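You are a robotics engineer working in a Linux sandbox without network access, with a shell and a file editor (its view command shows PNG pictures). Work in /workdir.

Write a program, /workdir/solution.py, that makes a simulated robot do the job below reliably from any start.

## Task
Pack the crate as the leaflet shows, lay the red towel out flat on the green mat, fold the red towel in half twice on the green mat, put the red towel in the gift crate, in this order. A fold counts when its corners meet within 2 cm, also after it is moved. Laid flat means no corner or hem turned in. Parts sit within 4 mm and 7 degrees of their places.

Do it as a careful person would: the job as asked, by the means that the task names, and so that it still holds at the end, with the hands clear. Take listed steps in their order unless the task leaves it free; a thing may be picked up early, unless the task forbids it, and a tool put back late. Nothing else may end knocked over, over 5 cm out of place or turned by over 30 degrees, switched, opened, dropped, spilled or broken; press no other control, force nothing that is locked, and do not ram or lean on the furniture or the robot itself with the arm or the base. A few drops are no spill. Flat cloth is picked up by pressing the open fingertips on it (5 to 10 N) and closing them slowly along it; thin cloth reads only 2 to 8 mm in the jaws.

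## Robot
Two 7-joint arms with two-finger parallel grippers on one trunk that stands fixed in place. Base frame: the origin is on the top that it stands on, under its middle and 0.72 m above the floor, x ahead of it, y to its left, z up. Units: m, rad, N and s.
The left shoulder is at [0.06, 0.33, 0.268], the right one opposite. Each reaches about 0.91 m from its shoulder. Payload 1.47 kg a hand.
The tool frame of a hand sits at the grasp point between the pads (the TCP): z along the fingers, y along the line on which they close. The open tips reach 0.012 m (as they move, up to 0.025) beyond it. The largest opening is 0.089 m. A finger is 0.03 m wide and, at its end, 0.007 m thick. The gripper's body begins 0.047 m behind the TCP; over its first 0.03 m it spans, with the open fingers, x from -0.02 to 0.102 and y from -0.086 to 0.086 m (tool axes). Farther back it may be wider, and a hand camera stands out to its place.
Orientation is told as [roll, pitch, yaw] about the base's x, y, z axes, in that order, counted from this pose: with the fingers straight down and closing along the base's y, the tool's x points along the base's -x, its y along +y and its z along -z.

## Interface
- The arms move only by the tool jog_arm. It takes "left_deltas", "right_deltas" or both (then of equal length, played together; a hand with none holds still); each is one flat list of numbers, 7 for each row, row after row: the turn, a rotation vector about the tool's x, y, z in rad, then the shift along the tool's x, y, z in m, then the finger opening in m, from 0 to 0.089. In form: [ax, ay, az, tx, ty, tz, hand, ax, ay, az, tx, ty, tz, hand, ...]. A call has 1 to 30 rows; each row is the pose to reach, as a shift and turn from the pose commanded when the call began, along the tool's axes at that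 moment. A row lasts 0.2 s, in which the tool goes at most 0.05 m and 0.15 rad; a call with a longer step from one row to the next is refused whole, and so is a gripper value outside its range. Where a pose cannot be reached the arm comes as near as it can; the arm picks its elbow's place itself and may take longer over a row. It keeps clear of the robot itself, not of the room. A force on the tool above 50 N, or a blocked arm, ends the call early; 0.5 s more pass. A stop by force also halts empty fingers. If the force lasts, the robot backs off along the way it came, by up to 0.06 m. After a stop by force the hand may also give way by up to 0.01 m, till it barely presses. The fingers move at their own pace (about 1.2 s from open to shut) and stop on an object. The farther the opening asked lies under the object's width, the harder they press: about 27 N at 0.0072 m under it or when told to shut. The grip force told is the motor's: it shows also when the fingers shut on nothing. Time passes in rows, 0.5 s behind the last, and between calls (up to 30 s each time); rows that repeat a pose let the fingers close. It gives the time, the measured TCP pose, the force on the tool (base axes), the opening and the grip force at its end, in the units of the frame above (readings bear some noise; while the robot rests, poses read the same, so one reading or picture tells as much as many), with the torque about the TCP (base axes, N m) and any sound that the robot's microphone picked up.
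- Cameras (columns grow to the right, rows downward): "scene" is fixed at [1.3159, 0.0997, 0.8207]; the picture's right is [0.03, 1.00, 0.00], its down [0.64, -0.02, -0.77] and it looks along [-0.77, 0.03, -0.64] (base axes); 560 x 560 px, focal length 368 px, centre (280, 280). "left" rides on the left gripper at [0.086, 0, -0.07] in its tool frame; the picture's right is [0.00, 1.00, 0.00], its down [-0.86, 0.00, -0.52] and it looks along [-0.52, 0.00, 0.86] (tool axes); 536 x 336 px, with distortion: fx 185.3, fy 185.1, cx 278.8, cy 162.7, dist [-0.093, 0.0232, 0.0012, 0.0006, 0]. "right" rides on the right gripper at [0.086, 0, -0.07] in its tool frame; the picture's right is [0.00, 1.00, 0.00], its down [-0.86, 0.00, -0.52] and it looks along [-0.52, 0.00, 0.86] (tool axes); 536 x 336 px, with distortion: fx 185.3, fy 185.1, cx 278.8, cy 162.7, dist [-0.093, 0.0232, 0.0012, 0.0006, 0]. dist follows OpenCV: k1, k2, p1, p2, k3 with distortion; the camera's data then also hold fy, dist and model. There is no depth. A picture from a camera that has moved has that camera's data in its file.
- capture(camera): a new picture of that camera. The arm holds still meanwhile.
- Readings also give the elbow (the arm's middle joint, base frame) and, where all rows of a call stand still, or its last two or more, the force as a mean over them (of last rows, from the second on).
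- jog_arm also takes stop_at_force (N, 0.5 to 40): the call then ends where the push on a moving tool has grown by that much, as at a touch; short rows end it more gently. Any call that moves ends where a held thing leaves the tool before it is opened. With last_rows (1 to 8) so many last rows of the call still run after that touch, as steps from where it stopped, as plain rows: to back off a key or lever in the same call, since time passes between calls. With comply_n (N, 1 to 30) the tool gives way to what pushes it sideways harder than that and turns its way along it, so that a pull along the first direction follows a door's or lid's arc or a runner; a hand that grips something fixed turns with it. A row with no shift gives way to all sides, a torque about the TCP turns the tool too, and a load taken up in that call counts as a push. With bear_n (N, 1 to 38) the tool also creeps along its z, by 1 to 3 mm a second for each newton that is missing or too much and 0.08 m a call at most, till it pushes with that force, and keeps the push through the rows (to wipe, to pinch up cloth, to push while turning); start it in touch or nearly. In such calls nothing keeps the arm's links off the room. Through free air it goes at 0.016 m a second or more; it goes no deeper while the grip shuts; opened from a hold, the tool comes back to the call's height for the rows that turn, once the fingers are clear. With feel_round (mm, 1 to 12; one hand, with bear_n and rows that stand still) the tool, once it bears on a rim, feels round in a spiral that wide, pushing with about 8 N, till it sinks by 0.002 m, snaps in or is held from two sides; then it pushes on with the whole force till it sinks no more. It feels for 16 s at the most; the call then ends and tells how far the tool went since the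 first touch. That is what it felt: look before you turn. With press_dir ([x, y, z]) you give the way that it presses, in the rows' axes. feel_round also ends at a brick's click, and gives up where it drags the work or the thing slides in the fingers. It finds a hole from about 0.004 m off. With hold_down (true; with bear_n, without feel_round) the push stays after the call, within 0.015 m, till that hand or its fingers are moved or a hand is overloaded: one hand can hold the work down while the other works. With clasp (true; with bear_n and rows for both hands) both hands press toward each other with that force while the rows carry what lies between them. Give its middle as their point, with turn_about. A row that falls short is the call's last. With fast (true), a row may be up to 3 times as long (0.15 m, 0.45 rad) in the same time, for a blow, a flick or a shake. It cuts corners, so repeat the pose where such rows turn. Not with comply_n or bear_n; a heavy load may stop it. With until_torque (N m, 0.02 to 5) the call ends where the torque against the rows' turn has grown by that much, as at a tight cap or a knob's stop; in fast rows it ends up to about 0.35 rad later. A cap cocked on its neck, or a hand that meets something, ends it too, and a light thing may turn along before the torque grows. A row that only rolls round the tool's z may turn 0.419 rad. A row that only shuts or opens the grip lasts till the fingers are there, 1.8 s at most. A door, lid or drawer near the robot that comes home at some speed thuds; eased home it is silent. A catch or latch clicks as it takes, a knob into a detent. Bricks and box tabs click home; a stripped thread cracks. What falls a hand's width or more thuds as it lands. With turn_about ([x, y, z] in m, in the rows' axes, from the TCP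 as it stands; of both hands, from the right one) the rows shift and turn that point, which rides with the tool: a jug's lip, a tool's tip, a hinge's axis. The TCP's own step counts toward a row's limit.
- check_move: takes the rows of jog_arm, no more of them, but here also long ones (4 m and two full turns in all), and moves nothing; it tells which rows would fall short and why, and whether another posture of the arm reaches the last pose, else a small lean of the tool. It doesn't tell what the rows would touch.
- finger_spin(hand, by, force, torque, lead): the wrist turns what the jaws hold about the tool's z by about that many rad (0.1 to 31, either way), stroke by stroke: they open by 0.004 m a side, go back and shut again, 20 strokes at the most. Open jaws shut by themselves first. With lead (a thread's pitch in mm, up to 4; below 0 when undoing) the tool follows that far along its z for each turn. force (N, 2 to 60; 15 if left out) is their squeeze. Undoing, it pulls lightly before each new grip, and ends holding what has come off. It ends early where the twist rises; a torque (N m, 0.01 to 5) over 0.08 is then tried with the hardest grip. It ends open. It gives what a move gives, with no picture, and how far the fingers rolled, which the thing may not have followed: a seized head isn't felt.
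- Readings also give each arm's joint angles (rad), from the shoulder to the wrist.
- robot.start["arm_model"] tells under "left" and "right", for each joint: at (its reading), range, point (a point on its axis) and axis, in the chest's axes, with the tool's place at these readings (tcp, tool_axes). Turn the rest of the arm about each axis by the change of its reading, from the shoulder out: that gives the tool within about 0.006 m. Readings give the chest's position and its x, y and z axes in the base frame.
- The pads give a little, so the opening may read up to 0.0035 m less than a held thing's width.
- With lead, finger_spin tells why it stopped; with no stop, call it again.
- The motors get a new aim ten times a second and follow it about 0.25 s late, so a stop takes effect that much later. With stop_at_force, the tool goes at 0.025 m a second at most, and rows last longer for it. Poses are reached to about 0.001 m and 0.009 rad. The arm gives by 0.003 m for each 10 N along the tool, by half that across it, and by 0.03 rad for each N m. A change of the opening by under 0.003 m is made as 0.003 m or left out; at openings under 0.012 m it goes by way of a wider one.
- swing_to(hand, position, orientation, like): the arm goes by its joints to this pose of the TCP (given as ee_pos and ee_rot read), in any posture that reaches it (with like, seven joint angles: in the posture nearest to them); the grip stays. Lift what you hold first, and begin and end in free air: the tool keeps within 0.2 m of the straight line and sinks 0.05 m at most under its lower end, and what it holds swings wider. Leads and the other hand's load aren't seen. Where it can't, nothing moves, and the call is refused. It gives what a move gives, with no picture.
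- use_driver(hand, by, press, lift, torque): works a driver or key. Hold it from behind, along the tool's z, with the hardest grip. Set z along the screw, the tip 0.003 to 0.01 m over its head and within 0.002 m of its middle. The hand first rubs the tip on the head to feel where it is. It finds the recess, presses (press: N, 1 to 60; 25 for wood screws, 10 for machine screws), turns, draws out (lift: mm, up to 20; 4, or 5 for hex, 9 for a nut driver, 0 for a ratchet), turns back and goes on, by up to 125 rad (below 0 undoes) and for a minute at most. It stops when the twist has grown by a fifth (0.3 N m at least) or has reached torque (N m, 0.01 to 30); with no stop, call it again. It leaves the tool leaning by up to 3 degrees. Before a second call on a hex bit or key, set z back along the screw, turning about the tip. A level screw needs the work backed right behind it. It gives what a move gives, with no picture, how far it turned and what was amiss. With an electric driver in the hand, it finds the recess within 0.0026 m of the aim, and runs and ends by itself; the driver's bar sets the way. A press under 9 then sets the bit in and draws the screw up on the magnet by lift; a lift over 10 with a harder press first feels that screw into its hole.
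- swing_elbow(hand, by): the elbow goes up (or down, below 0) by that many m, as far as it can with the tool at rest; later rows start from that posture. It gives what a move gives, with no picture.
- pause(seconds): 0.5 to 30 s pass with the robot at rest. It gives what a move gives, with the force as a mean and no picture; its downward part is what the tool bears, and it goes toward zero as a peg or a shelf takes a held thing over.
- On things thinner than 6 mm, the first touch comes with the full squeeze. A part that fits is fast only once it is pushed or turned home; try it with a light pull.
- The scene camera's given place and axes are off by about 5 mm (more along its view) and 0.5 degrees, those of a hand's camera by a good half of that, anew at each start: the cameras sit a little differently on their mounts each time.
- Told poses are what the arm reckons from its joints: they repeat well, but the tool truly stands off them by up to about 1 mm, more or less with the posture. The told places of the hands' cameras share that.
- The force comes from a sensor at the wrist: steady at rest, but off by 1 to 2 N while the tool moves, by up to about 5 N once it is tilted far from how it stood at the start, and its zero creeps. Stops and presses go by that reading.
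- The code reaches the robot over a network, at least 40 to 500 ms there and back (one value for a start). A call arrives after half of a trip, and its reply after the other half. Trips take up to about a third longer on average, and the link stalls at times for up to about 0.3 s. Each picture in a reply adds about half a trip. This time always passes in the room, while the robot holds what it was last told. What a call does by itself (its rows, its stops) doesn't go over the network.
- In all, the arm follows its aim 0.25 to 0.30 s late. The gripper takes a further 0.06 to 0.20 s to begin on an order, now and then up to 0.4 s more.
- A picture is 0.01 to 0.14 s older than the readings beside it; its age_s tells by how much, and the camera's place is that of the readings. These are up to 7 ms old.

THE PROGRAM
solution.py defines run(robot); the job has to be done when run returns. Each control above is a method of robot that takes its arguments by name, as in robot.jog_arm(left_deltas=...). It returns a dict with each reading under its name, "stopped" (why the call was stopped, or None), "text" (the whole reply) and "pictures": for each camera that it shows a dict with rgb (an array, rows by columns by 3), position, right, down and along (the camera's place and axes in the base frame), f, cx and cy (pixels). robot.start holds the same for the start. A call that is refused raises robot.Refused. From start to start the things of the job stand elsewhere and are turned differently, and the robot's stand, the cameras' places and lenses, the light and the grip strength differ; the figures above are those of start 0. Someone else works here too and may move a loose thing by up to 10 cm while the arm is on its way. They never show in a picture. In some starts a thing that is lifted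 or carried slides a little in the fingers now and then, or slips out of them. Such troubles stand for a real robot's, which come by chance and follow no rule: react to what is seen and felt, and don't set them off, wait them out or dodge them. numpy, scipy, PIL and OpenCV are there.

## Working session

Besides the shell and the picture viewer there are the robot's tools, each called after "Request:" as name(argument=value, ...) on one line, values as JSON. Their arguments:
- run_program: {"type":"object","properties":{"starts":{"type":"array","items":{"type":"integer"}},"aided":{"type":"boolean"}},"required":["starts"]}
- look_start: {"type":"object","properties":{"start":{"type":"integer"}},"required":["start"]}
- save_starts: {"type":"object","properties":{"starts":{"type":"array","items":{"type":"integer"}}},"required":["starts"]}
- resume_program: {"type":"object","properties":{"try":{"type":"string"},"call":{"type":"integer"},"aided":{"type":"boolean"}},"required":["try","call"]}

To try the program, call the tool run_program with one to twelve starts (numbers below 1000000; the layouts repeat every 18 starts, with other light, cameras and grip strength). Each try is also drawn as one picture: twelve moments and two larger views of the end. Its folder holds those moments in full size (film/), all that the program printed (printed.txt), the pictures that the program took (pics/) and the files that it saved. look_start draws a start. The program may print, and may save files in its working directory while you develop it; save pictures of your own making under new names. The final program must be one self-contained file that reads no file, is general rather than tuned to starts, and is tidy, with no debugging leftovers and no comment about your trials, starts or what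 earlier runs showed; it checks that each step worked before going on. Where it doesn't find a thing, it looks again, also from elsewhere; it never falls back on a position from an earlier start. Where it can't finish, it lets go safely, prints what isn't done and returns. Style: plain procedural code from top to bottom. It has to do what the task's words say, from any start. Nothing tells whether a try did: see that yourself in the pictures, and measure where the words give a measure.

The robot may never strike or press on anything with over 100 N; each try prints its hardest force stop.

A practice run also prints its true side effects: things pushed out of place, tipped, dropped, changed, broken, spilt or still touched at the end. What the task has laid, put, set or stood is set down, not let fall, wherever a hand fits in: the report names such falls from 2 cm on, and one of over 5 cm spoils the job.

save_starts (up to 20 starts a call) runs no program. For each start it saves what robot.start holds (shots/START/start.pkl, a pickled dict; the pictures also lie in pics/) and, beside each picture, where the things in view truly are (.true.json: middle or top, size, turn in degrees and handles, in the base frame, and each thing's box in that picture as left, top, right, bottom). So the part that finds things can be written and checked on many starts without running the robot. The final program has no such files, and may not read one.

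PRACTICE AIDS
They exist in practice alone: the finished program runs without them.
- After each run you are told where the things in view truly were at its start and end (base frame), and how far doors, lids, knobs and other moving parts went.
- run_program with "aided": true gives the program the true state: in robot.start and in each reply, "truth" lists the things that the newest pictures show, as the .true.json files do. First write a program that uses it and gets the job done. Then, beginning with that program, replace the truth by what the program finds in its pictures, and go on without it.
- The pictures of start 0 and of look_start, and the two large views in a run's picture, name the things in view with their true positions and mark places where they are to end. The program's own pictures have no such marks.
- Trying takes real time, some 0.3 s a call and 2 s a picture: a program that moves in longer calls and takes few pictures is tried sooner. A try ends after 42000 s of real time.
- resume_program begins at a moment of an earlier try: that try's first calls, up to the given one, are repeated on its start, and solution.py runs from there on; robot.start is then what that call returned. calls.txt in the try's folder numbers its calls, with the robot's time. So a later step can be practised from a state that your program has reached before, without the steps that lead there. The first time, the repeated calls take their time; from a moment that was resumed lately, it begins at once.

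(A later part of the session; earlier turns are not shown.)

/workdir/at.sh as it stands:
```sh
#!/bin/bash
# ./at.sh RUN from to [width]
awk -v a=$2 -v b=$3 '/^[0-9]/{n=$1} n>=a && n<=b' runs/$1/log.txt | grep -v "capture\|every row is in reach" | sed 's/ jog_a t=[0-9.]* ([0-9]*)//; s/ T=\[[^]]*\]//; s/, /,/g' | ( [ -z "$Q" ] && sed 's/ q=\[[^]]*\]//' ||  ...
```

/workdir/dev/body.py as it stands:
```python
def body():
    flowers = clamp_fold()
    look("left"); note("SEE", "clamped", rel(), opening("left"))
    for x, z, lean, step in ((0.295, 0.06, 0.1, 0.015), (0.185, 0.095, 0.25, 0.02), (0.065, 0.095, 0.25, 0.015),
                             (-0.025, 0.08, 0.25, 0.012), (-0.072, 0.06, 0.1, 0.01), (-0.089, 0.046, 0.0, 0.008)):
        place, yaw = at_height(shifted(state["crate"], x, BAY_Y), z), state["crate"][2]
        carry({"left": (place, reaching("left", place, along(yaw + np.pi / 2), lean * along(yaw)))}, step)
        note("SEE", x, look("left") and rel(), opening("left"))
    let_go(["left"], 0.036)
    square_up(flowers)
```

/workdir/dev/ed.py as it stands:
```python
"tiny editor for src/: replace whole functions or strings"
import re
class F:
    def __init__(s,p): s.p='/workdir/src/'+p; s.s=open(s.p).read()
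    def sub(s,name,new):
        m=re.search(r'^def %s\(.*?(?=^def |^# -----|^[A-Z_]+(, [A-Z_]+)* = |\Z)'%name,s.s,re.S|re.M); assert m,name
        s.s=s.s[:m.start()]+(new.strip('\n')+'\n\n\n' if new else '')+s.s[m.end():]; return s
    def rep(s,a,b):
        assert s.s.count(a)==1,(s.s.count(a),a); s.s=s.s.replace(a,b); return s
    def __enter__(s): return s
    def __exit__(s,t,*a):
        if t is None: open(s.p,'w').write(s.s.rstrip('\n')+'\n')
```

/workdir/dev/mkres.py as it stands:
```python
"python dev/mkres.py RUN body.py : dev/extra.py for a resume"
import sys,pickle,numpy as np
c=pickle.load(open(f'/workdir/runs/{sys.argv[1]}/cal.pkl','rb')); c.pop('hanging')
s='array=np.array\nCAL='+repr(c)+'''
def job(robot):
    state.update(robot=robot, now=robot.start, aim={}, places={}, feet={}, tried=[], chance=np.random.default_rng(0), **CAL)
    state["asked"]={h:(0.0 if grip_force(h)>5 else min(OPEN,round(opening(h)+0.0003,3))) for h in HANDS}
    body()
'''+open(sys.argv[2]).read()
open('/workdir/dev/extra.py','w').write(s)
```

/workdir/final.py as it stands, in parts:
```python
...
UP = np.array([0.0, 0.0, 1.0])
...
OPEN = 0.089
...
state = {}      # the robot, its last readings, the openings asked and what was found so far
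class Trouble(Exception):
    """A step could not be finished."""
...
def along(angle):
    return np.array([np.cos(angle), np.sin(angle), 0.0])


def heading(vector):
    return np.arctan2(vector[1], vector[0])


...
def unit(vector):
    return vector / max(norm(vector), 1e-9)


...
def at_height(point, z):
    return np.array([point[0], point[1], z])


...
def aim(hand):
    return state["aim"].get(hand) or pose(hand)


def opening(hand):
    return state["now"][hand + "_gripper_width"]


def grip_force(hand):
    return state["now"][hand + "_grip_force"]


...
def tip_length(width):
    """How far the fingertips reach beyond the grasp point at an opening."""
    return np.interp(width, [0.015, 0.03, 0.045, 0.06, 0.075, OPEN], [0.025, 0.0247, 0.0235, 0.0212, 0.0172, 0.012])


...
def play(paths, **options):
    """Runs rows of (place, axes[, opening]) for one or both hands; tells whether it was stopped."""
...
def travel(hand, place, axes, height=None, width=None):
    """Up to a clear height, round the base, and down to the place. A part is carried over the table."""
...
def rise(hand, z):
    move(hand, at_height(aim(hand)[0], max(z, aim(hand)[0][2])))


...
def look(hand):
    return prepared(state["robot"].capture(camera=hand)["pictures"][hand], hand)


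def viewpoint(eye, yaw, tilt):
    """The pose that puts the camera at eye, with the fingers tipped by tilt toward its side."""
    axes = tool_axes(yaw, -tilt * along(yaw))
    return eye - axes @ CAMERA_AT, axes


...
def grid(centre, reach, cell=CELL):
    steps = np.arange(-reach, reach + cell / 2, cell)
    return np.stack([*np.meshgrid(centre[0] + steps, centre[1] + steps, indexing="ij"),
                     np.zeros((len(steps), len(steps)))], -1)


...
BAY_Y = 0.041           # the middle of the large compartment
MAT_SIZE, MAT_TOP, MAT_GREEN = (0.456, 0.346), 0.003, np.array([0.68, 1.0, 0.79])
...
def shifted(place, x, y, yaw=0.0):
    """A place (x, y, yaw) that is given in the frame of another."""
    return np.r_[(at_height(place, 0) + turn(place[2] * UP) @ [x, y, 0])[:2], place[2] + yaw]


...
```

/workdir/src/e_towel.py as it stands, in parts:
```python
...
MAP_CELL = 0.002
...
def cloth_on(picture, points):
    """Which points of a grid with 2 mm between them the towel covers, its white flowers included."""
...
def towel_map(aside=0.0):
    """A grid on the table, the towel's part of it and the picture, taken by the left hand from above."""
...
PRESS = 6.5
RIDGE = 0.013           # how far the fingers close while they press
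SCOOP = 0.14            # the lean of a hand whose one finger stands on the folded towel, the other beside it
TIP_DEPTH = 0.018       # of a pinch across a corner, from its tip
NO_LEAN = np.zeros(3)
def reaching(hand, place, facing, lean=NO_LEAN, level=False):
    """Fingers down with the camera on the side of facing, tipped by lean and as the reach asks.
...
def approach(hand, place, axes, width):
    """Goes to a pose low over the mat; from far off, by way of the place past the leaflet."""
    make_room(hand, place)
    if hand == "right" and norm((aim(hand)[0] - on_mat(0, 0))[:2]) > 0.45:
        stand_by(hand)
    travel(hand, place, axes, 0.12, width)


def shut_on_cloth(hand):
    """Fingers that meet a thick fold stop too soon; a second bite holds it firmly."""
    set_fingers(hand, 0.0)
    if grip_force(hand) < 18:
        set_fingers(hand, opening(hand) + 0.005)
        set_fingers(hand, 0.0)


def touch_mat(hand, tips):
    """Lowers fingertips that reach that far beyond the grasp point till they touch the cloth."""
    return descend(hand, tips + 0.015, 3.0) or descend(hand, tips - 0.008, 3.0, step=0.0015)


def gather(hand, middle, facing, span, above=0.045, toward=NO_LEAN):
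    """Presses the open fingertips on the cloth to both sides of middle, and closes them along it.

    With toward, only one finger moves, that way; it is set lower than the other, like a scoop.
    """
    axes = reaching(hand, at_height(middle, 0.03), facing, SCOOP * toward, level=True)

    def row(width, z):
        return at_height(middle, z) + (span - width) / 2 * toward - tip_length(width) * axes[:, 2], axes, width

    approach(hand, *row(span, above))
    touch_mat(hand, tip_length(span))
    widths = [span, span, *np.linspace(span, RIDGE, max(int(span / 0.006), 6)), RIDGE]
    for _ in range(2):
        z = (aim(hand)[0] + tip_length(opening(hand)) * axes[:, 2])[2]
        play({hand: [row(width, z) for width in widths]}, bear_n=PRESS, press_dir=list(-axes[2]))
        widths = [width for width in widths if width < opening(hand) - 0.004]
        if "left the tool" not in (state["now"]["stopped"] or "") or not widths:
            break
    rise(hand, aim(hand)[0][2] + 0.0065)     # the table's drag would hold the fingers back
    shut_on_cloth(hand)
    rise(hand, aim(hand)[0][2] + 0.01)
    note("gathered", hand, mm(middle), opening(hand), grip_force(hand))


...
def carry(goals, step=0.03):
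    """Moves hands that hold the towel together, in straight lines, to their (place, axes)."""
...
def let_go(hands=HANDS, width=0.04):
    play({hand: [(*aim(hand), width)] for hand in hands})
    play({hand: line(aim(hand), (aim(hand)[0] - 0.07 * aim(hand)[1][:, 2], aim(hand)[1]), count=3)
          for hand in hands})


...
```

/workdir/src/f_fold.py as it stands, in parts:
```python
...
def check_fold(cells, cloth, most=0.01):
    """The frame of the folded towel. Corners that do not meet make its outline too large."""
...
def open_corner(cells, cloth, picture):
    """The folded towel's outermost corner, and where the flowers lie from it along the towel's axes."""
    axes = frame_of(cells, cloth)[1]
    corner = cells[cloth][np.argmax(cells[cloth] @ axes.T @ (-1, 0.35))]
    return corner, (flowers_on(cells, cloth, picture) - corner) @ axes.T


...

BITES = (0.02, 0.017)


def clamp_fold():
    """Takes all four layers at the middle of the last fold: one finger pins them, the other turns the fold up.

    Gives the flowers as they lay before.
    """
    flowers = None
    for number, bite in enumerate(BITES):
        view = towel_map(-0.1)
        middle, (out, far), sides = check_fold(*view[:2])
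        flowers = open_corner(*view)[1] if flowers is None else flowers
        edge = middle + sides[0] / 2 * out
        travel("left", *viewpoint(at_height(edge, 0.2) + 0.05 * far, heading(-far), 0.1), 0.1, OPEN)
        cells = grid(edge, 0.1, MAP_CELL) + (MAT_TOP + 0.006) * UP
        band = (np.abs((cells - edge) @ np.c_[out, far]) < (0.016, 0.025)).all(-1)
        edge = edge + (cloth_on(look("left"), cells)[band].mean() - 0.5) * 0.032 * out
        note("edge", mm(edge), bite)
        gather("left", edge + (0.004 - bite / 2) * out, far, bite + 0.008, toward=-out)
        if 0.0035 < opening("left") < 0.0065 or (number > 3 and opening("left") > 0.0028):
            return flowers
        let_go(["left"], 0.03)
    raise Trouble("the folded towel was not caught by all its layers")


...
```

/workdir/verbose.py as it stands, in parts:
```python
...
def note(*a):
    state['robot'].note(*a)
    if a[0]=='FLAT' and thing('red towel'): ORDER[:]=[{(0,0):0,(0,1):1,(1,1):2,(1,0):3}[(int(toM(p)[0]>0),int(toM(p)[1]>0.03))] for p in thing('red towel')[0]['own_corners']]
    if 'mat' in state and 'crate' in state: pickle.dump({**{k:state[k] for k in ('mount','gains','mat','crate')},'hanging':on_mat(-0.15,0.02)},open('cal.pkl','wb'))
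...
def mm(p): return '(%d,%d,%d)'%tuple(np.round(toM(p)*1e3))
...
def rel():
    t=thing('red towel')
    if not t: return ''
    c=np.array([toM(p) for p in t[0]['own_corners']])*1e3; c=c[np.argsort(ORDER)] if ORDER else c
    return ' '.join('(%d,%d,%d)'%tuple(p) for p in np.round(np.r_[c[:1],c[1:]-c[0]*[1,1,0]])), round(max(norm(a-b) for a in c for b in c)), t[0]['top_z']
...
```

```bash
cd /workdir; grep '^#' runs/142_start1034/log.txt | cut -c1-170; Q=1 ./at.sh 142_start1034 3 12 170
```

```text
# map ('(-223,75,8) (-217,75,2) (-218,75,1) (-219,73,13)', 0.26, 0.019)
# FOLD (-119,19,0) [ 0.0005 -0.0009] 0.999 [0.1381 0.139  0.0036 0.0043] ('(-223,75,8) (6,1,2) (6,0,1) (4,-1,13)', 12, 0.019)
# edge (-22,25,0) 0.02
# gathered left (-28,25,0) 0.0021 23.1
# map ('(-223,75,8) (-216,76,2) (-218,75,1) (-217,74,13)', 0.26, 0.024)
# FOLD (-119,18,0) [-0.0003 -0.002 ] 1.0 [0.1395 0.1393 0.0056 0.0047] ('(-223,75,8) (6,1,2) (5,-1,1) (6,-1,13)', 12, 0.024)
# edge (-22,27,0) 0.017
# gathered left (-26,26,0) 0.0036 22.8
# SEE clamped ('(-220,74,8) (6,1,2) (4,0,1) (11,2,13)', 14, 0.045) 0.0036
# SEE 0.295 ('(-93,116,8) (6,1,2) (5,-1,1) (11,1,13)', 14, 0.06) 0.0036
# SEE 0.185 ('(30,132,8) (6,1,2) (5,-1,1) (17,1,13)', 18, 0.094) 0.0036
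# SEE 0.065 ('(146,133,8) (6,1,2) (5,-1,1) (19,2,11)', 19, 0.094) 0.0036
# SEE -0.025 ('(276,140,39) (-8,-1,30) (-10,-1,27) (4,-1,35)', 16, 0.079) 0.0036
# SEE -0.072 ('(279,138,10) (5,-2,5) (5,-2,3) (21,1,16)', 22, 0.058) 0.0036
# SEE -0.089 ('(293,137,10) (5,-2,5) (5,-2,3) (21,1,16)', 22, 0.045) 0.0036
# crate [  35.1496  660.7674 5507.0308] 0.98
# FOLD (396,70,0) [ 0.0012 -0.0012] 0.998 [0.1385 0.1379 0.0093 0.0044] ('(298,138,10) (5,-2,5) (4,-2,3) (21,1,16)', 22, 0.035)
# slide (297,136,8) [0.016 0.004] 0.82
# crate [  35.2332  660.9678 5506.8377] 0.95
# FOLD (392,70,0) [-0.0005 -0.001 ] 0.999 [0.1378 0.1399 0.008  0.0023] ('(293,137,10) (5,-2,5) (5,-2,3) (11,-5,17)', 15, 0.034)
# slide (293,135,8) [ 0.006 -0.002] 0.91
# END 4 min 03:21
3 pause t=765.3 (1) l n=0 p=[0.337,0.2727,0.274] r=[0.0,0.199,-2.349] F=[0.3,0.1,0.4] w=0.0888 g=0.1 q=[0.16,-0.78,0.14,2.58,-0.08,1.24,1.08] {'seconds': 1.0} 
3 pause t=765.3 (1) r n=0 p=[0.3794,-0.4147,0.3397] r=[-0.003,0.004,2.885] F=[-0.1,0.0,-0.1] w=0.0276 g=0.1 q=[0.02,-0.52,-0.21,2.19,-0.1,1.46,0.1] {'seconds': 1.0} 
# map ('(-223,75,8) (-217,75,2) (-218,75,1) (-219,73,13)',0.26,0.019)
# FOLD (-119,19,0) [ 0.0005 -0.0009] 0.999 [0.1381 0.139  0.0036 0.0043] ('(-223,75,8) (6,1,2) (6,0,1) (4,-1,13)',12,0.019)
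5 l n=5 p=[0.3015,0.3534,0.122] r=[-0.002,0.098,-2.417] F=[0.1,0.2,0.5] w=0.0888 g=0.1 q=[0.04,-0.78,-0.11,3.02,-0.18,0.84,0.8]  
# edge (-22,25,0) 0.02
7 l n=4 p=[0.3257,0.3699,0.0697] r=[0.138,-0.002,-2.421] F=[0.2,0.4,0.4] w=0.0276 g=0.1 q=[0.09,-0.45,-0.38,3.0,-0.08,0.51,0.53]  
8 l n=6 p=[0.3255,0.369,0.0395] r=[0.138,0.0,-2.421] F=[0.1,0.3,0.5] w=0.0276 g=0.1 q=[0.16,-0.3,-0.44,3.02,-0.01,0.34,0.47] {'stop_at_force': 3.0} 
9 l n=16 p=[0.3263,0.3691,0.0314] r=[0.139,0.0,-2.421] F=[-0.2,0.1,2.5] w=0.0276 g=0.1 q=[0.21,-0.26,-0.47,3.02,0.04,0.29,0.44] {'stop_at_force': 3.0} ["stopped in row 9 
10 l n=9 p=[0.3306,0.3644,0.0318] r=[0.138,0.0,-2.417] F=[-4.0,3.9,8.8] w=0.0156 g=9.2 q=[0.22,-0.25,-0.45,3.0,0.05,0.29,0.45] {'bear_n': 6.5,'press_dir': [np.float64(-1.
11 l n=1 p=[0.3304,0.363,0.0365] r=[0.138,0.0,-2.421] F=[0.1,0.2,0.2] w=0.0117 g=0.4 q=[0.2,-0.27,-0.44,3.01,0.03,0.32,0.48]  
12 l n=1 p=[0.3312,0.3635,0.0384] r=[0.141,0.0,-2.422] F=[-0.6,-0.2,5.8] w=0.0036 g=23.1 q=[0.2,-0.28,-0.44,3.0,0.02,0.32,0.47]  
```

```bash
cd /workdir && Q=1 ./at.sh 142_start1034 20 30 150; ls runs/142_start1034/pics | head -30; cat pics.py
```

```text
20 l n=4 p=[0.326,0.3711,0.0695] r=[0.14,-0.004,-2.435] F=[0.5,0.4,0.4] w=0.0243 g=0.1 q=[0.06,-0.44,-0.35,3.0,-0.04,0.51,0.48]  
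21 l n=6 p=[0.326,0.3705,0.0388] r=[0.14,-0.002,-2.435] F=[0.5,-0.1,0.7] w=0.0243 g=0.1 q=[0.14,-0.29,-0.41,3.01,0.03,0.34,0.42] {'stop_at_force': 3.0
22 l n=16 p=[0.3266,0.3708,0.0307] r=[0.142,-0.002,-2.435] F=[0.3,-0.2,2.1] w=0.0249 g=0.3 q=[0.18,-0.25,-0.44,3.01,0.08,0.3,0.39] {'stop_at_force': 3
23 l n=9 p=[0.3308,0.3662,0.0308] r=[0.143,0.0,-2.438] F=[-0.2,0.6,5.9] w=0.0129 g=1.3 q=[0.21,-0.24,-0.44,3.0,0.1,0.29,0.39] {'bear_n': 6.5,'press_di
24 l n=1 p=[0.3294,0.3663,0.0346] r=[0.14,-0.002,-2.438] F=[0.5,0.3,0.6] w=0.0123 g=0.3 q=[0.18,-0.26,-0.42,3.0,0.07,0.31,0.41]  
25 l n=1 p=[0.3295,0.3657,0.0358] r=[0.14,-0.004,-2.438] F=[1.0,-0.8,1.5] w=0.0048 g=5.0 q=[0.18,-0.26,-0.41,3.0,0.06,0.32,0.42]  
26 l n=1 p=[0.3294,0.3659,0.0348] r=[0.14,-0.004,-2.438] F=[0.1,0.2,0.4] w=0.0096 g=0.0 q=[0.18,-0.26,-0.42,3.0,0.07,0.32,0.41]  
27 l n=1 p=[0.3299,0.3657,0.0353] r=[0.138,0.0,-2.437] F=[0.6,0.1,1.0] w=0.0039 g=23.6 q=[0.18,-0.26,-0.41,3.0,0.06,0.32,0.42]  
28 l n=1 p=[0.3292,0.3654,0.045] r=[0.138,0.0,-2.438] F=[0.7,0.0,0.1] w=0.0036 g=22.8 q=[0.13,-0.32,-0.38,3.0,0.02,0.37,0.45]  
# gathered left (-26,26,0) 0.0036 22.8
# SEE clamped ('(-220,74,8) (6,1,2) (4,0,1) (11,2,13)',14,0.045) 0.0036
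30 l n=9 p=[0.2727,0.4814,0.0597] r=[0.1,0.004,-2.351] F=[0.6,0.3,0.5] w=0.0036 g=22.6 q=[-0.25,-0.43,-0.53,2.98,-0.22,0.53,0.24]  
436_left.json
436_left.png
438_left.json
438_left.png
450_left.json
450_left.png
452_left.json
452_left.png
462_left.json
462_left.png
464_left.json
464_left.png
468_left.json
468_left.png
470_left.json
470_left.png
472_left.json
472_left.png
475_left.json
475_left.png
477_left.json
477_left.png
483_left.json
483_left.png
484_left.json
484_left.png
492_left.json
492_left.png
493_left.json
493_left.png
"last N hand pictures of a run, in a grid -> viz/a.png"
import glob,cv2,sys,numpy as np
run,n=sys.argv[1],int(sys.argv[2]); cols=int(sys.argv[3]) if len(sys.argv)>3 else 3; skip=int(sys.argv[4]) if len(sys.argv)>4 else 0
fs=sorted(glob.glob(f'runs/{run}*/pics/*.png'),key=lambda f:int(f.split('/')[-1].split('_')[0]))
fs=fs[-n-skip:len(fs)-skip]
ims=[]
for f in fs:
    im=cv2.imread(f)
    im=cv2.resize(im[130:350,250:560],(536,336)) if 'scene' in f else im
    cv2.putText(im,f.split('/')[-1][:-4],(4,330),0,0.6,(0,255,255),2); ims.append(im)
ims+=[np.zeros_like(ims[0])]*(-len(ims)%cols)
cv2.imwrite('viz/a.png',np.vstack([np.hstack(ims[i:i+cols]) for i in range(0,len(ims),cols)]))
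```

```bash
cd /workdir && python - <<'E'
import cv2,numpy as np,glob
fs=[f'runs/142_start1034/pics/{n}_left.png' for n in (438,452,462,464)]
ims=[cv2.resize(cv2.imread(f)[40:300,120:440],None,fx=1.9,fy=1.9,interpolation=cv2.INTER_CUBIC) for f in fs]
cv2.imwrite('viz/a.png',np.vstack([np.hstack(ims[:2]),np.hstack(ims[2:])]))
E
```

```text
(no output)
```

View /workdir/viz/a.png

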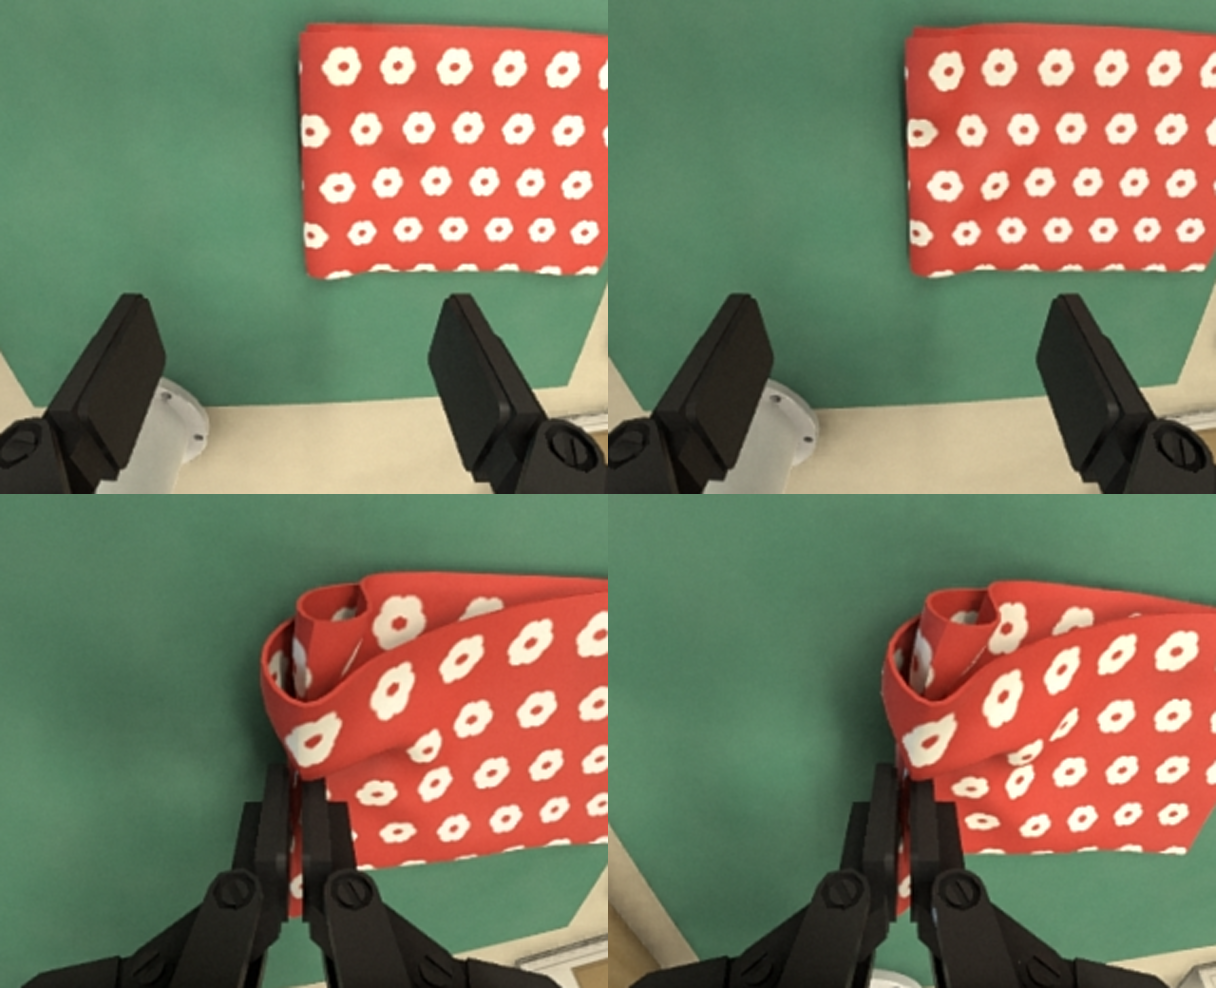

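```bash
cd /workdir && cat > dev/body0.py <<'E'
def clampx(bite, t0, t1, wend=0.013, gap=0.004, lift=0.0065):
    view = towel_map(-0.1)
    middle, (out, far), sides = check_fold(*view[:2])
    edge = middle + sides[0] / 2 * out
    travel("left", *viewpoint(at_height(edge, 0.2) + 0.05 * far, heading(-far), 0.1), 0.1, OPEN)
    cells = grid(edge, 0.1, MAP_CELL) + (MAT_TOP + 0.006) * UP
    band = (np.abs((cells - edge) @ np.c_[out, far]) < (0.016, 0.025)).all(-1)
    edge = edge + (cloth_on(look("left"), cells)[band].mean() - 0.5) * 0.032 * out
    note("edge", mm(edge), bite)
    pin, span = edge - bite * out, bite + gap
    def row(width, z, tilt):
        axes = reaching("left", at_height(pin, 0.03), far, -tilt * out, level=True)
        y = axes[:, 1] * np.sign(axes[:, 1] @ out)
        return at_height(pin, z) + width / 2 * y - tip_length(width) * axes[:, 2], axes, width
    approach("left", *row(span, 0.045, t0))
    touch_mat("left", tip_length(span))
    z = aim("left")[0][2] - row(span, 0, t0)[0][2]
    note("pin z", round(z, 4)); look("left")
    rows = [row(span, z, t0)] * 2 + [row(w, z, t) for w, t in zip(np.linspace(span, wend, 8), np.interp(range(8), [0, 3, 7], [t0, t0, t1]))]
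    play({"left": rows + rows[-1:]}, bear_n=PRESS, press_dir=list(-aim("left")[1][2]))
    look("left")
    rise("left", aim("left")[0][2] + lift)
    shut_on_cloth("left")
    rise("left", aim("left")[0][2] + 0.01)
    look("left"); note("SEE", "clamped", rel(), opening("left"))
def body():
    clampx(*ARGS)
    if opening("left") < 0.003: return
    for x, z, lean, step in ((0.295, 0.06, 0.1, 0.015), (0.185, 0.095, 0.25, 0.02)):
        place, yaw = at_height(shifted(state["crate"], x, BAY_Y), z), state["crate"][2]
        carry({"left": (place, reaching("left", place, along(yaw + np.pi / 2), lean * along(yaw)))}, step)
    note("SEE", x, look("left") and rel(), opening("left"))
E
cat > dev/go.sh <<'E'
#!/bin/bash
# dev/go.sh RUN body 'ARGS'
cd /workdir; (cat $2; echo "ARGS=$3") > dev/body.py; python dev/mkres.py $1 dev/body.py && python verbose.py 40 dev/extra.py
E
cat > dev/see4.py <<'E'
import cv2,numpy as np,glob,sys
fs=sorted(glob.glob(f'/workdir/runs/{sys.argv[1]}*/pics/*.png'),key=lambda f:int(f.split('/')[-1].split('_')[0]))[int(sys.argv[2]):][:4]
ims=[cv2.resize(cv2.imread(f)[60:230,190:370],None,fx=1.8,fy=1.8,interpolation=cv2.INTER_CUBIC) for f in fs]
cv2.imwrite('/workdir/viz/a.png',np.hstack(ims))
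E
chmod +x dev/go.sh; dev/go.sh 141_start1034 dev/body0.py '(0.02,0.1,0.0,0.013,0.006)'
```

```text
(no output)
```

Request:
resume_program(try="141_start1034", call=384, aided=true)

```text
start 1034: the program ran to its end; ended at 790 s after 23 calls; force stops 0; side effects: gc towel is still touched; picture: runs/143_start1034/film.png
truly, at the start (base frame, m): long divider middle [0.544, 0.057, 0.031], turned -135.0 degrees; short divider middle [0.47, 0.067, 0.031], turned -135.0 degrees; short divider middle [0.428, 0.11, 0.031], turned -135.0 degrees; greeting board middle [0.527, 0.166, 0.049], turned 135.0 degrees; tea tin middle [0.624, 0.257, 0.035], turned -10.0 degrees; candle tin middle [0.757, 0.058, 0.031], turned -79.0 degrees; cocoa tin middle [0.55, -0.033, 0.033], turned 14.0 degrees; red towel middle [0.258, 0.347, 0.027], its own corners [[0.285, 0.37, 0.005], [0.183, 0.369, 0.004], [0.299, 0.282, 0.043], [0.373, 0.28, 0.004]], 21% lying open; green mat top [0.29, 0.368, 0.003], turned 135.0 degrees; gift crate top [0.064, 0.686, 0.005], turned 135.0 degrees; gift crate leaflet middle [0.374, -0.138, 0.133], turned 139.0 degrees; gift crate middle [0.032, 0.654, 0.021], turned 135.0 degrees
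truly, at the end (base frame, m): long divider middle [-0.003, 0.619, 0.03], turned -45.0 degrees; short divider middle [0.0, 0.568, 0.03], turned -136.0 degrees; short divider middle [-0.054, 0.623, 0.03], turned -135.0 degrees; greeting board middle [-0.065, 0.557, 0.065], turned -45.0 degrees; tea tin middle [0.025, 0.533, 0.04], turned 132.0 degrees; candle tin middle [-0.031, 0.591, 0.036], turned 76.0 degrees; cocoa tin middle [-0.087, 0.646, 0.038], turned -175.0 degrees; red towel middle [0.247, 0.503, 0.025], its own corners [[0.356, 0.48, 0.01], [0.353, 0.486, 0.005], [0.353, 0.484, 0.004], [0.339, 0.489, 0.016]], 22% lying open; green mat top [0.29, 0.368, 0.003], turned 135.0 degrees; gift crate top [0.066, 0.687, 0.005], turned 135.0 degrees; gift crate middle [0.034, 0.655, 0.021], turned 135.0 degrees; gift crate leaflet middle [0.374, -0.138, 0.133], turned 139.0 degrees
```

```bash
cd /workdir; grep '^# [Spe]' runs/143_start1034/log.txt | cut -c1-170; Q=1 ./at.sh 143_start1034 9 14 110; python dev/see4.py 143 2
```

```text
# edge (-23,25,0) 0.02
# pin z 0.0089
# SEE clamped ('(-219,73,7) (6,2,2) (5,1,1) (19,-5,13)', 21, 0.037) 0.0039
# SEE 0.185 ('(33,125,7) (6,2,2) (5,1,1) (18,-6,13)', 20, 0.081) 0.0039
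9 l n=16 p=[0.3278,0.368,0.0323] r=[0.103,0.002,-2.416] F=[0.4,0.1,2.1] w=0.0261 g=0.1 q=[0.16,-0.24,-0.4,3.0,
# pin z 0.0089
11 l n=11 p=[0.3333,0.3608,0.0336] r=[-0.004,-0.002,-2.419] F=[-3.0,3.9,9.0] w=0.0144 g=5.9 q=[0.12,-0.2,-0.27
13 l n=1 p=[0.3335,0.3601,0.0379] r=[-0.004,-0.002,-2.419] F=[0.3,0.3,0.5] w=0.0132 g=0.1 q=[0.12,-0.22,-0.26,
14 l n=1 p=[0.3351,0.3601,0.0395] r=[0.003,0.002,-2.419] F=[1.9,-0.1,3.5] w=0.0045 g=23.2 q=[0.12,-0.23,-0.26,
```

View /workdir/viz/a.png

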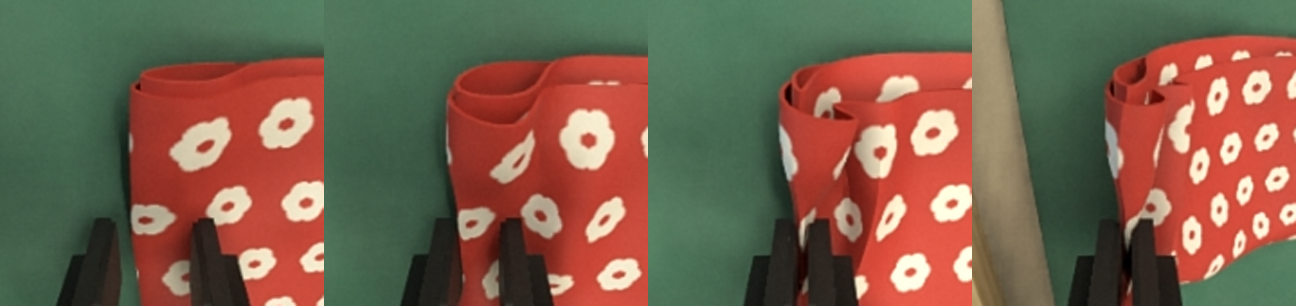

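```bash
cd /workdir && python - <<'E'
s=open('dev/body0.py').read()
a=s.index('    rows = [row(span'); b=s.index('    play({"left": rows')
s=s[:a]+'''    rows = [row(span, z, t0)] * 2 + [row(w, z, t) for w, t in zip(np.interp(range(11), [0, 3, 7, 10], [span, bite - 0.003, bite - 0.004, wend]), np.interp(range(11), [0, 4, 9], [t0, t0, t1]))]
'''+s[b:]
open('dev/body0.py','w').write(s)
E
dev/go.sh 141_start1034 dev/body0.py '(0.022,0.09,-0.3,0.013,0.006)'
```

```text
(no output)
```

Request:
resume_program(try="141_start1034", call=384, aided=true)

```text
start 1034: the program ran to its end; ended at 786 s after 18 calls; force stops 0; side effects: gc towel is still touched; picture: runs/144_start1034/film.png
truly, at the start (base frame, m): long divider middle [0.544, 0.057, 0.031], turned -135.0 degrees; short divider middle [0.47, 0.067, 0.031], turned -135.0 degrees; short divider middle [0.428, 0.11, 0.031], turned -135.0 degrees; greeting board middle [0.527, 0.166, 0.049], turned 135.0 degrees; tea tin middle [0.624, 0.257, 0.035], turned -10.0 degrees; candle tin middle [0.757, 0.058, 0.031], turned -79.0 degrees; cocoa tin middle [0.55, -0.033, 0.033], turned 14.0 degrees; red towel middle [0.258, 0.347, 0.027], its own corners [[0.285, 0.37, 0.005], [0.183, 0.369, 0.004], [0.299, 0.282, 0.043], [0.373, 0.28, 0.004]], 21% lying open; green mat top [0.29, 0.368, 0.003], turned 135.0 degrees; gift crate top [0.064, 0.686, 0.005], turned 135.0 degrees; gift crate leaflet middle [0.374, -0.138, 0.133], turned 139.0 degrees; gift crate middle [0.032, 0.654, 0.021], turned 135.0 degrees
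truly, at the end (base frame, m): long divider middle [-0.003, 0.619, 0.03], turned -45.0 degrees; short divider middle [0.0, 0.568, 0.03], turned -136.0 degrees; short divider middle [-0.054, 0.623, 0.03], turned -135.0 degrees; greeting board middle [-0.065, 0.557, 0.065], turned -45.0 degrees; tea tin middle [0.025, 0.533, 0.04], turned 132.0 degrees; candle tin middle [-0.031, 0.591, 0.036], turned 76.0 degrees; cocoa tin middle [-0.087, 0.646, 0.038], turned -175.0 degrees; red towel middle [0.391, 0.296, 0.008], its own corners [[0.502, 0.265, 0.011], [0.497, 0.27, 0.005], [0.497, 0.269, 0.004], [0.496, 0.27, 0.016]], 25% lying open; green mat top [0.29, 0.368, 0.003], turned 135.0 degrees; gift crate top [0.066, 0.687, 0.005], turned 135.0 degrees; gift crate leaflet middle [0.374, -0.138, 0.133], turned 139.0 degrees; gift crate middle [0.034, 0.655, 0.021], turned 135.0 degrees
```

```bash
cd /workdir && grep '^# [SpeF]' runs/144_start1034/log.txt | cut -c1-170; Q=1 ./at.sh 144_start1034 9 14 110; python dev/see4.py 144 2
```

```text
# FOLD (-119,19,0) [ 0.0004 -0.0011] 0.999 [0.1376 0.1391 0.0039 0.0043] ('(-223,75,8) (6,1,2) (6,0,1) (4,-1,13)', 12, 0.019)
# edge (-22,25,0) 0.022
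# pin z 0.0083
# SEE clamped ('(-223,75,8) (7,0,2) (6,-1,1) (8,-1,13)', 12, 0.036) 0.0015
9 l n=16 p=[0.3287,0.3666,0.0317] r=[0.092,-0.004,-2.419] F=[0.4,0.2,2.8] w=0.0276 g=0.1 q=[0.16,-0.23,-0.38,2
# pin z 0.0083
11 l n=14 p=[0.3318,0.3631,0.0324] r=[0.087,-0.005,-2.417] F=[-0.2,1.0,3.1] w=0.0183 g=1.5 q=[0.16,-0.23,-0.36
13 l n=1 p=[0.3313,0.3636,0.0382] r=[0.086,-0.005,-2.417] F=[0.2,0.1,0.3] w=0.0111 g=0.0 q=[0.14,-0.26,-0.35,2
14 l n=1 p=[0.3311,0.3635,0.0387] r=[0.086,-0.005,-2.417] F=[-0.5,0.8,2.8] w=0.0033 g=5.8 q=[0.14,-0.26,-0.34,
```

View /workdir/viz/a.png

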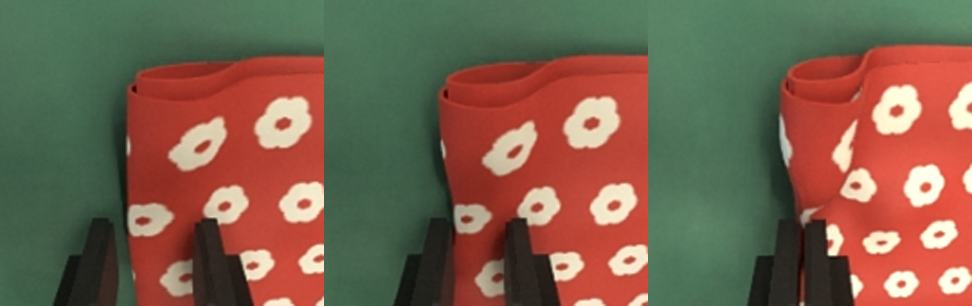

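```bash
cd /workdir && grep '^11 ' runs/144_start1034/log.txt | grep -o '\["\?.\?stopped.*' | cut -c1-200; python - <<'E'
import sys
sys.path.insert(0,'dev')
from ed import F
with F('e_towel.py') as f:
    f.rep('''    """Presses the open fingertips on the cloth to both sides of middle, and closes them along it.

    With toward, only one finger moves, that way; it is set lower than the other, like a scoop.
    """
    axes = reaching(hand, at_height(middle, 0.03), facing, SCOOP * toward, level=True)
''','''    """Presses the open fingertips on the cloth to both sides of middle, and closes them along it.

    Meanwhile the hand moves by toward, times the way that each finger goes.
    """
    axes = reaching(hand, at_height(middle, 0.03), facing, level=True)
''')
    f.rep('''SCOOP = 0.14            # the lean of a hand whose one finger stands on the folded towel, the other beside it
''','')
s=open('dev/body0.py').read()
a=s.index('    pin, span = edge'); b=s.index('    look("left"); note("SEE", "clamped"')
s=s[:a]+'''    gather("left", edge + (gap - bite) / 2 * out, far, bite + gap, toward=-drag * out)
'''+s[b:]
s=s.replace('def clampx(bite, t0, t1, wend=0.013, gap=0.004, lift=0.0065)','def clampx(bite, gap, drag)')
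s='''_rise=rise
def rise(hand,z):
    look("left"); _rise(hand,z)
'''+s
open('dev/body1.py','w').write(s)
E
dev/go.sh 141_start1034 dev/body1.py '(0.021,0.016,1.5)'
```

```text
['stopped in row 8 (left hand): the held thing left the tool; the commanded pose is now the measured one']
```

Request:
resume_program(try="141_start1034", call=384, aided=true)

```text
start 1034: the program ran to its end; ended at 781 s after 18 calls; force stops 0; side effects: none; picture: runs/145_start1034/film.png
truly, at the start (base frame, m): long divider middle [0.544, 0.057, 0.031], turned -135.0 degrees; short divider middle [0.47, 0.067, 0.031], turned -135.0 degrees; short divider middle [0.428, 0.11, 0.031], turned -135.0 degrees; greeting board middle [0.527, 0.166, 0.049], turned 135.0 degrees; tea tin middle [0.624, 0.257, 0.035], turned -10.0 degrees; candle tin middle [0.757, 0.058, 0.031], turned -79.0 degrees; cocoa tin middle [0.55, -0.033, 0.033], turned 14.0 degrees; red towel middle [0.258, 0.347, 0.027], its own corners [[0.285, 0.37, 0.005], [0.183, 0.369, 0.004], [0.299, 0.282, 0.043], [0.373, 0.28, 0.004]], 21% lying open; green mat top [0.29, 0.368, 0.003], turned 135.0 degrees; gift crate top [0.064, 0.686, 0.005], turned 135.0 degrees; gift crate leaflet middle [0.374, -0.138, 0.133], turned 139.0 degrees; gift crate middle [0.032, 0.654, 0.021], turned 135.0 degrees
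truly, at the end (base frame, m): long divider middle [-0.003, 0.619, 0.03], turned -45.0 degrees; short divider middle [0.0, 0.568, 0.03], turned -136.0 degrees; short divider middle [-0.054, 0.623, 0.03], turned -135.0 degrees; greeting board middle [-0.065, 0.557, 0.065], turned -45.0 degrees; tea tin middle [0.025, 0.533, 0.04], turned 132.0 degrees; candle tin middle [-0.031, 0.591, 0.036], turned 76.0 degrees; cocoa tin middle [-0.087, 0.646, 0.038], turned -175.0 degrees; red towel middle [0.392, 0.295, 0.006], its own corners [[0.502, 0.264, 0.011], [0.498, 0.269, 0.005], [0.498, 0.268, 0.004], [0.498, 0.266, 0.016]], 26% lying open; green mat top [0.29, 0.368, 0.003], turned 135.0 degrees; gift crate top [0.066, 0.687, 0.005], turned 135.0 degrees; gift crate leaflet middle [0.374, -0.138, 0.133], turned 139.0 degrees; gift crate middle [0.034, 0.655, 0.021], turned 135.0 degrees
```

```bash
cd /workdir && grep '^# [Spe]' runs/145_start1034/log.txt | cut -c1-170; Q=1 ./at.sh 145_start1034 9 14 110; python dev/see4.py 145 2
```

```text
# edge (-23,25,0) 0.021
# SEE clamped ('(-223,75,8) (6,1,2) (6,0,1) (4,-1,13)', 12, 0.021) 0.0
9 l n=16 p=[0.3269,0.3692,0.0329] r=[0.0,-0.002,-2.419] F=[-0.1,0.2,2.2] w=0.0372 g=0.0 q=[0.06,-0.22,-0.25,2.
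10 l n=9 p=[0.3376,0.3557,0.0328] r=[-0.002,0.002,-2.417] F=[-2.0,3.2,7.1] w=0.0108 g=1.4 q=[0.1,-0.18,-0.22,2
12 l n=1 p=[0.3376,0.3549,0.0366] r=[0.0,0.002,-2.419] F=[0.1,0.1,0.5] w=0.0105 g=0.5 q=[0.1,-0.2,-0.21,2.92,-
13 l n=1 p=[0.3382,0.3549,0.0371] r=[-0.002,0.002,-2.417] F=[0.2,0.5,0.8] w=0.0 g=17.1 q=[0.1,-0.2,-0.21,2.92,
14 l n=1 p=[0.3382,0.3549,0.0371] r=[-0.002,0.002,-2.417] F=[0.3,0.2,0.6] w=0.0039 g=0.0 q=[0.1,-0.2,-0.21,2.9
```

View /workdir/viz/a.png

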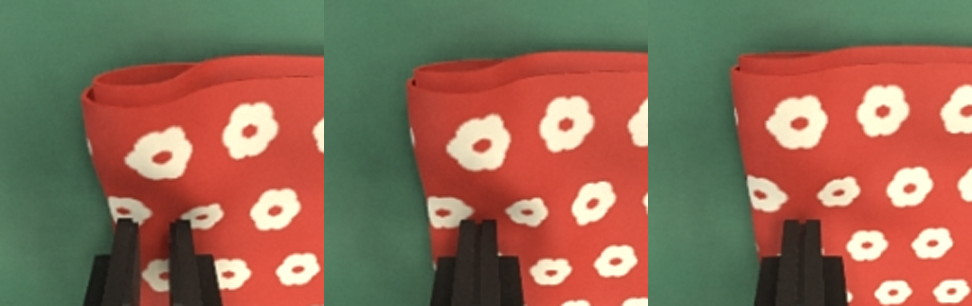

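```bash
cd /workdir && python - <<'E'
s=open('dev/body0.py').read()
a=s.index('    rows = [row(span'); b=s.index('    rise("left", aim("left")[0][2] + lift)')
s=s[:a]+'''    w1 = bite - 0.004
    for phase in ([(span, t0)] * 2 + [(w, t0) for w in np.linspace(span, w1, 4)] + [(w1, t0)], [(w1, t) for t in np.linspace(t0, t1, 6)], [(w, t1) for w in np.linspace(w1, wend, 3)]):
        z = aim("left")[0][2] - row(phase[0][0], 0, phase[0][1])[0][2]
        play({"left": [row(w, z, t) for w, t in phase]}, bear_n=PRESS, press_dir=list(-aim("left")[1][2]))
        look("left")
'''+s[b:]
s=s.replace('return at_height(pin, z) + width','return at_height(pin, z - 0.007 * min(tilt, 0)) + width').replace('note("pin z", round(z, 4)); look("left")','note("pin z", round(z, 4))')
open('dev/body0.py','w').write(s)
E
dev/go.sh 141_start1034 dev/body0.py '(0.022,0.09,-0.3,0.011,0.006,0.004)'
```

```text
(no output)
```

Request:
resume_program(try="141_start1034", call=384, aided=true)

```text
start 1034: the program ran to its end; ended at 795 s after 28 calls; force stops 0; side effects: gc towel is still touched; picture: runs/146_start1034/film.png
truly, at the start (base frame, m): long divider middle [0.544, 0.057, 0.031], turned -135.0 degrees; short divider middle [0.47, 0.067, 0.031], turned -135.0 degrees; short divider middle [0.428, 0.11, 0.031], turned -135.0 degrees; greeting board middle [0.527, 0.166, 0.049], turned 135.0 degrees; tea tin middle [0.624, 0.257, 0.035], turned -10.0 degrees; candle tin middle [0.757, 0.058, 0.031], turned -79.0 degrees; cocoa tin middle [0.55, -0.033, 0.033], turned 14.0 degrees; red towel middle [0.258, 0.347, 0.027], its own corners [[0.285, 0.37, 0.005], [0.183, 0.369, 0.004], [0.299, 0.282, 0.043], [0.373, 0.28, 0.004]], 21% lying open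; green mat top [0.29, 0.368, 0.003], turned 135.0 degrees; gift crate top [0.064, 0.686, 0.005], turned 135.0 degrees; gift crate leaflet middle [0.374, -0.138, 0.133], turned 139.0 degrees; gift crate middle [0.032, 0.654, 0.021], turned 135.0 degrees
truly, at the end (base frame, m): long divider middle [-0.003, 0.619, 0.03], turned -45.0 degrees; short divider middle [0.0, 0.568, 0.03], turned -136.0 degrees; short divider middle [-0.054, 0.623, 0.03], turned -135.0 degrees; greeting board middle [-0.065, 0.557, 0.065], turned -45.0 degrees; tea tin middle [0.025, 0.533, 0.04], turned 132.0 degrees; candle tin middle [-0.031, 0.591, 0.036], turned 76.0 degrees; cocoa tin middle [-0.087, 0.646, 0.038], turned -175.0 degrees; red towel middle [0.253, 0.505, 0.025], its own corners [[0.362, 0.49, 0.01], [0.359, 0.496, 0.005], [0.359, 0.494, 0.004], [0.35, 0.495, 0.017]], 22% lying open; green mat top [0.29, 0.368, 0.003], turned 135.0 degrees; gift crate top [0.066, 0.687, 0.005], turned 135.0 degrees; gift crate middle [0.034, 0.655, 0.021], turned 135.0 degrees; gift crate leaflet middle [0.374, -0.138, 0.133], turned 139.0 degrees
```

```bash
cd /workdir && grep '^# [Spe]' runs/146_start1034/log.txt | cut -c1-170; Q=1 ./at.sh 146_start1034 9 19 110; python dev/see4.py 146 2
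```

```text
# edge (-23,25,0) 0.022
# pin z 0.0087
# SEE clamped ('(-219,75,7) (6,2,2) (5,1,1) (13,-4,14)', 16, 0.038) 0.0039
# SEE 0.185 ('(35,137,7) (6,2,2) (5,1,1) (12,-5,14)', 16, 0.085) 0.0039
9 l n=16 p=[0.3291,0.3667,0.0321] r=[0.087,0.002,-2.417] F=[-0.3,0.3,2.1] w=0.0276 g=0.0 q=[0.15,-0.23,-0.37,2
# pin z 0.0087
10 l n=7 p=[0.3318,0.3624,0.0317] r=[0.089,-0.002,-2.417] F=[-2.1,3.7,7.7] w=0.0192 g=5.3 q=[0.17,-0.22,-0.36,
12 l n=6 p=[0.339,0.3542,0.0336] r=[-0.297,0.0,-2.416] F=[0.1,-0.3,4.3] w=0.0183 g=0.0 q=[0.12,-0.05,-0.09,2.7
14 l n=3 p=[0.3402,0.3532,0.0328] r=[-0.307,0.0,-2.415] F=[-0.9,2.7,7.0] w=0.0096 g=1.7 q=[0.12,-0.04,-0.08,2.
16 l n=1 p=[0.3397,0.3533,0.0348] r=[-0.306,0.0,-2.415] F=[0.0,0.3,1.0] w=0.0093 g=0.9 q=[0.12,-0.05,-0.08,2.7
17 l n=1 p=[0.34,0.3532,0.0353] r=[-0.306,0.0,-2.417] F=[0.9,-0.3,2.1] w=0.0048 g=14.2 q=[0.12,-0.05,-0.08,2.7
18 l n=1 p=[0.3403,0.3529,0.0356] r=[-0.306,-0.002,-2.417] F=[0.2,0.0,1.0] w=0.0099 g=0.4 q=[0.12,-0.05,-0.08,
19 l n=1 p=[0.3399,0.3528,0.0356] r=[-0.306,0.0,-2.419] F=[1.1,0.0,2.4] w=0.0045 g=22.5 q=[0.12,-0.05,-0.08,2.
```

View /workdir/viz/a.png

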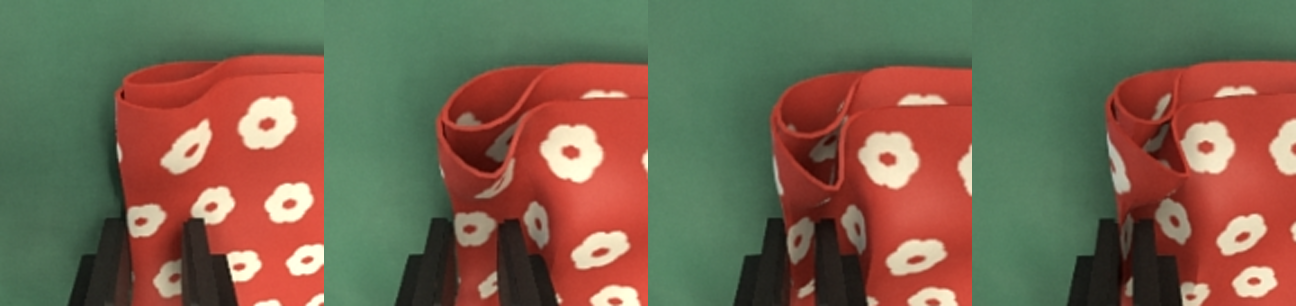

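```bash
cd /workdir && python - <<'E'
import sys
sys.path.insert(0,'dev')
from ed import F
with F('e_towel.py') as f:
    f.sub('gather','''def lift_pinch(hand, slack):
    """Shuts fingers that press on the cloth, first easing off by slack: the table's drag would hold them back."""
    rise(hand, aim(hand)[0][2] + slack)
    shut_on_cloth(hand)
    rise(hand, aim(hand)[0][2] + 0.01)
    note("gathered", hand, mm(aim(hand)[0]), opening(hand), grip_force(hand))


def gather(hand, middle, facing, span, above=0.045):
    """Presses the open fingertips on the cloth to both sides of middle, and closes them along it."""
    axes = reaching(hand, at_height(middle, 0.03), facing, level=True)

    def row(width, z):
        return at_height(middle, z) - tip_length(width) * axes[:, 2], axes, width

    approach(hand, *row(span, above))
    touch_mat(hand, tip_length(span))
    widths = [span, span, *np.linspace(span, RIDGE, max(int(span / 0.006), 6)), RIDGE]
    for _ in range(2):
        z = (aim(hand)[0] + tip_length(opening(hand)) * axes[:, 2])[2]
        play({hand: [row(width, z) for width in widths]}, bear_n=PRESS, press_dir=list(-axes[2]))
        widths = [width for width in widths if width < opening(hand) - 0.004]
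        if "left the tool" not in (state["now"]["stopped"] or "") or not widths:
            break
    lift_pinch(hand, 0.0065)
''')
with F('f_fold.py') as f:
    f.rep('BITES = (0.02, 0.017)\n\n\n','')
    f.sub('clamp_fold','''def scoop(edge, out, bite):
    """One fingertip pins the folded towel at bite from its edge; the other comes low from outside and rolls it up."""
    def row(width, tilt, z):
        axes = reaching("left", at_height(edge, 0.03), np.cross(out, UP), -tilt * out, level=True)
        pin = at_height(edge - bite * out, z - 0.007 * min(tilt, 0))
        return pin + width / 2 * unit(out - tilt * UP) - tip_length(width) * axes[:, 2], axes, width

    stages = (bite + 0.006, 0.09), (bite - 0.004, 0.09), (bite - 0.004, -0.3), (0.011, -0.3)
    approach("left", *row(*stages[0], 0.045))
    touch_mat("left", tip_length(bite))
    for first, last, shares in zip(stages, stages[1:], (np.r_[0, 0, 0:1:4j, 1], np.r_[0:1:6j], np.r_[0:1:3j])):
        z = aim("left")[0][2] - row(*first, 0)[0][2]
        rows = [row(*(first + share * np.subtract(last, first)), z) for share in shares]
        play({"left": rows}, bear_n=PRESS, press_dir=list(-aim("left")[1][2]))
    lift_pinch("left", 0.004)


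def clamp_fold():
    """Takes all four layers at the middle of the last fold; gives the flowers as they lay before."""
    flowers = None
    for number, bite in enumerate((0.02, 0.022, 0.018, 0.024, 0.02, 0.028)):
        view = towel_map(-0.1)
        middle, (out, far), sides = check_fold(*view[:2])
        flowers = open_corner(*view)[1] if flowers is None else flowers
        edge = middle + sides[0] / 2 * out
        travel("left", *viewpoint(at_height(edge, 0.2) + 0.05 * far, heading(-far), 0.1), 0.1, OPEN)
        cells = grid(edge, 0.1, MAP_CELL) + (MAT_TOP + 0.006) * UP
        band = (np.abs((cells - edge) @ np.c_[out, far]) < (0.016, 0.025)).all(-1)
        edge = edge + (cloth_on(look("left"), cells)[band].mean() - 0.5) * 0.032 * out
        note("edge", mm(edge), bite)
        scoop(edge, out, bite)
        if 0.0035 < opening("left") < 0.0065 or (number > 2 and opening("left") > 0.0028):
            return flowers
        let_go(["left"], 0.03)
    raise Trouble("the folded towel was not caught by all its layers")
''')
E
echo 'def body(): stow()' > dev/body2.py; dev/go.sh 141_start1034 dev/body2.py 0
```

```text
(no output)
```

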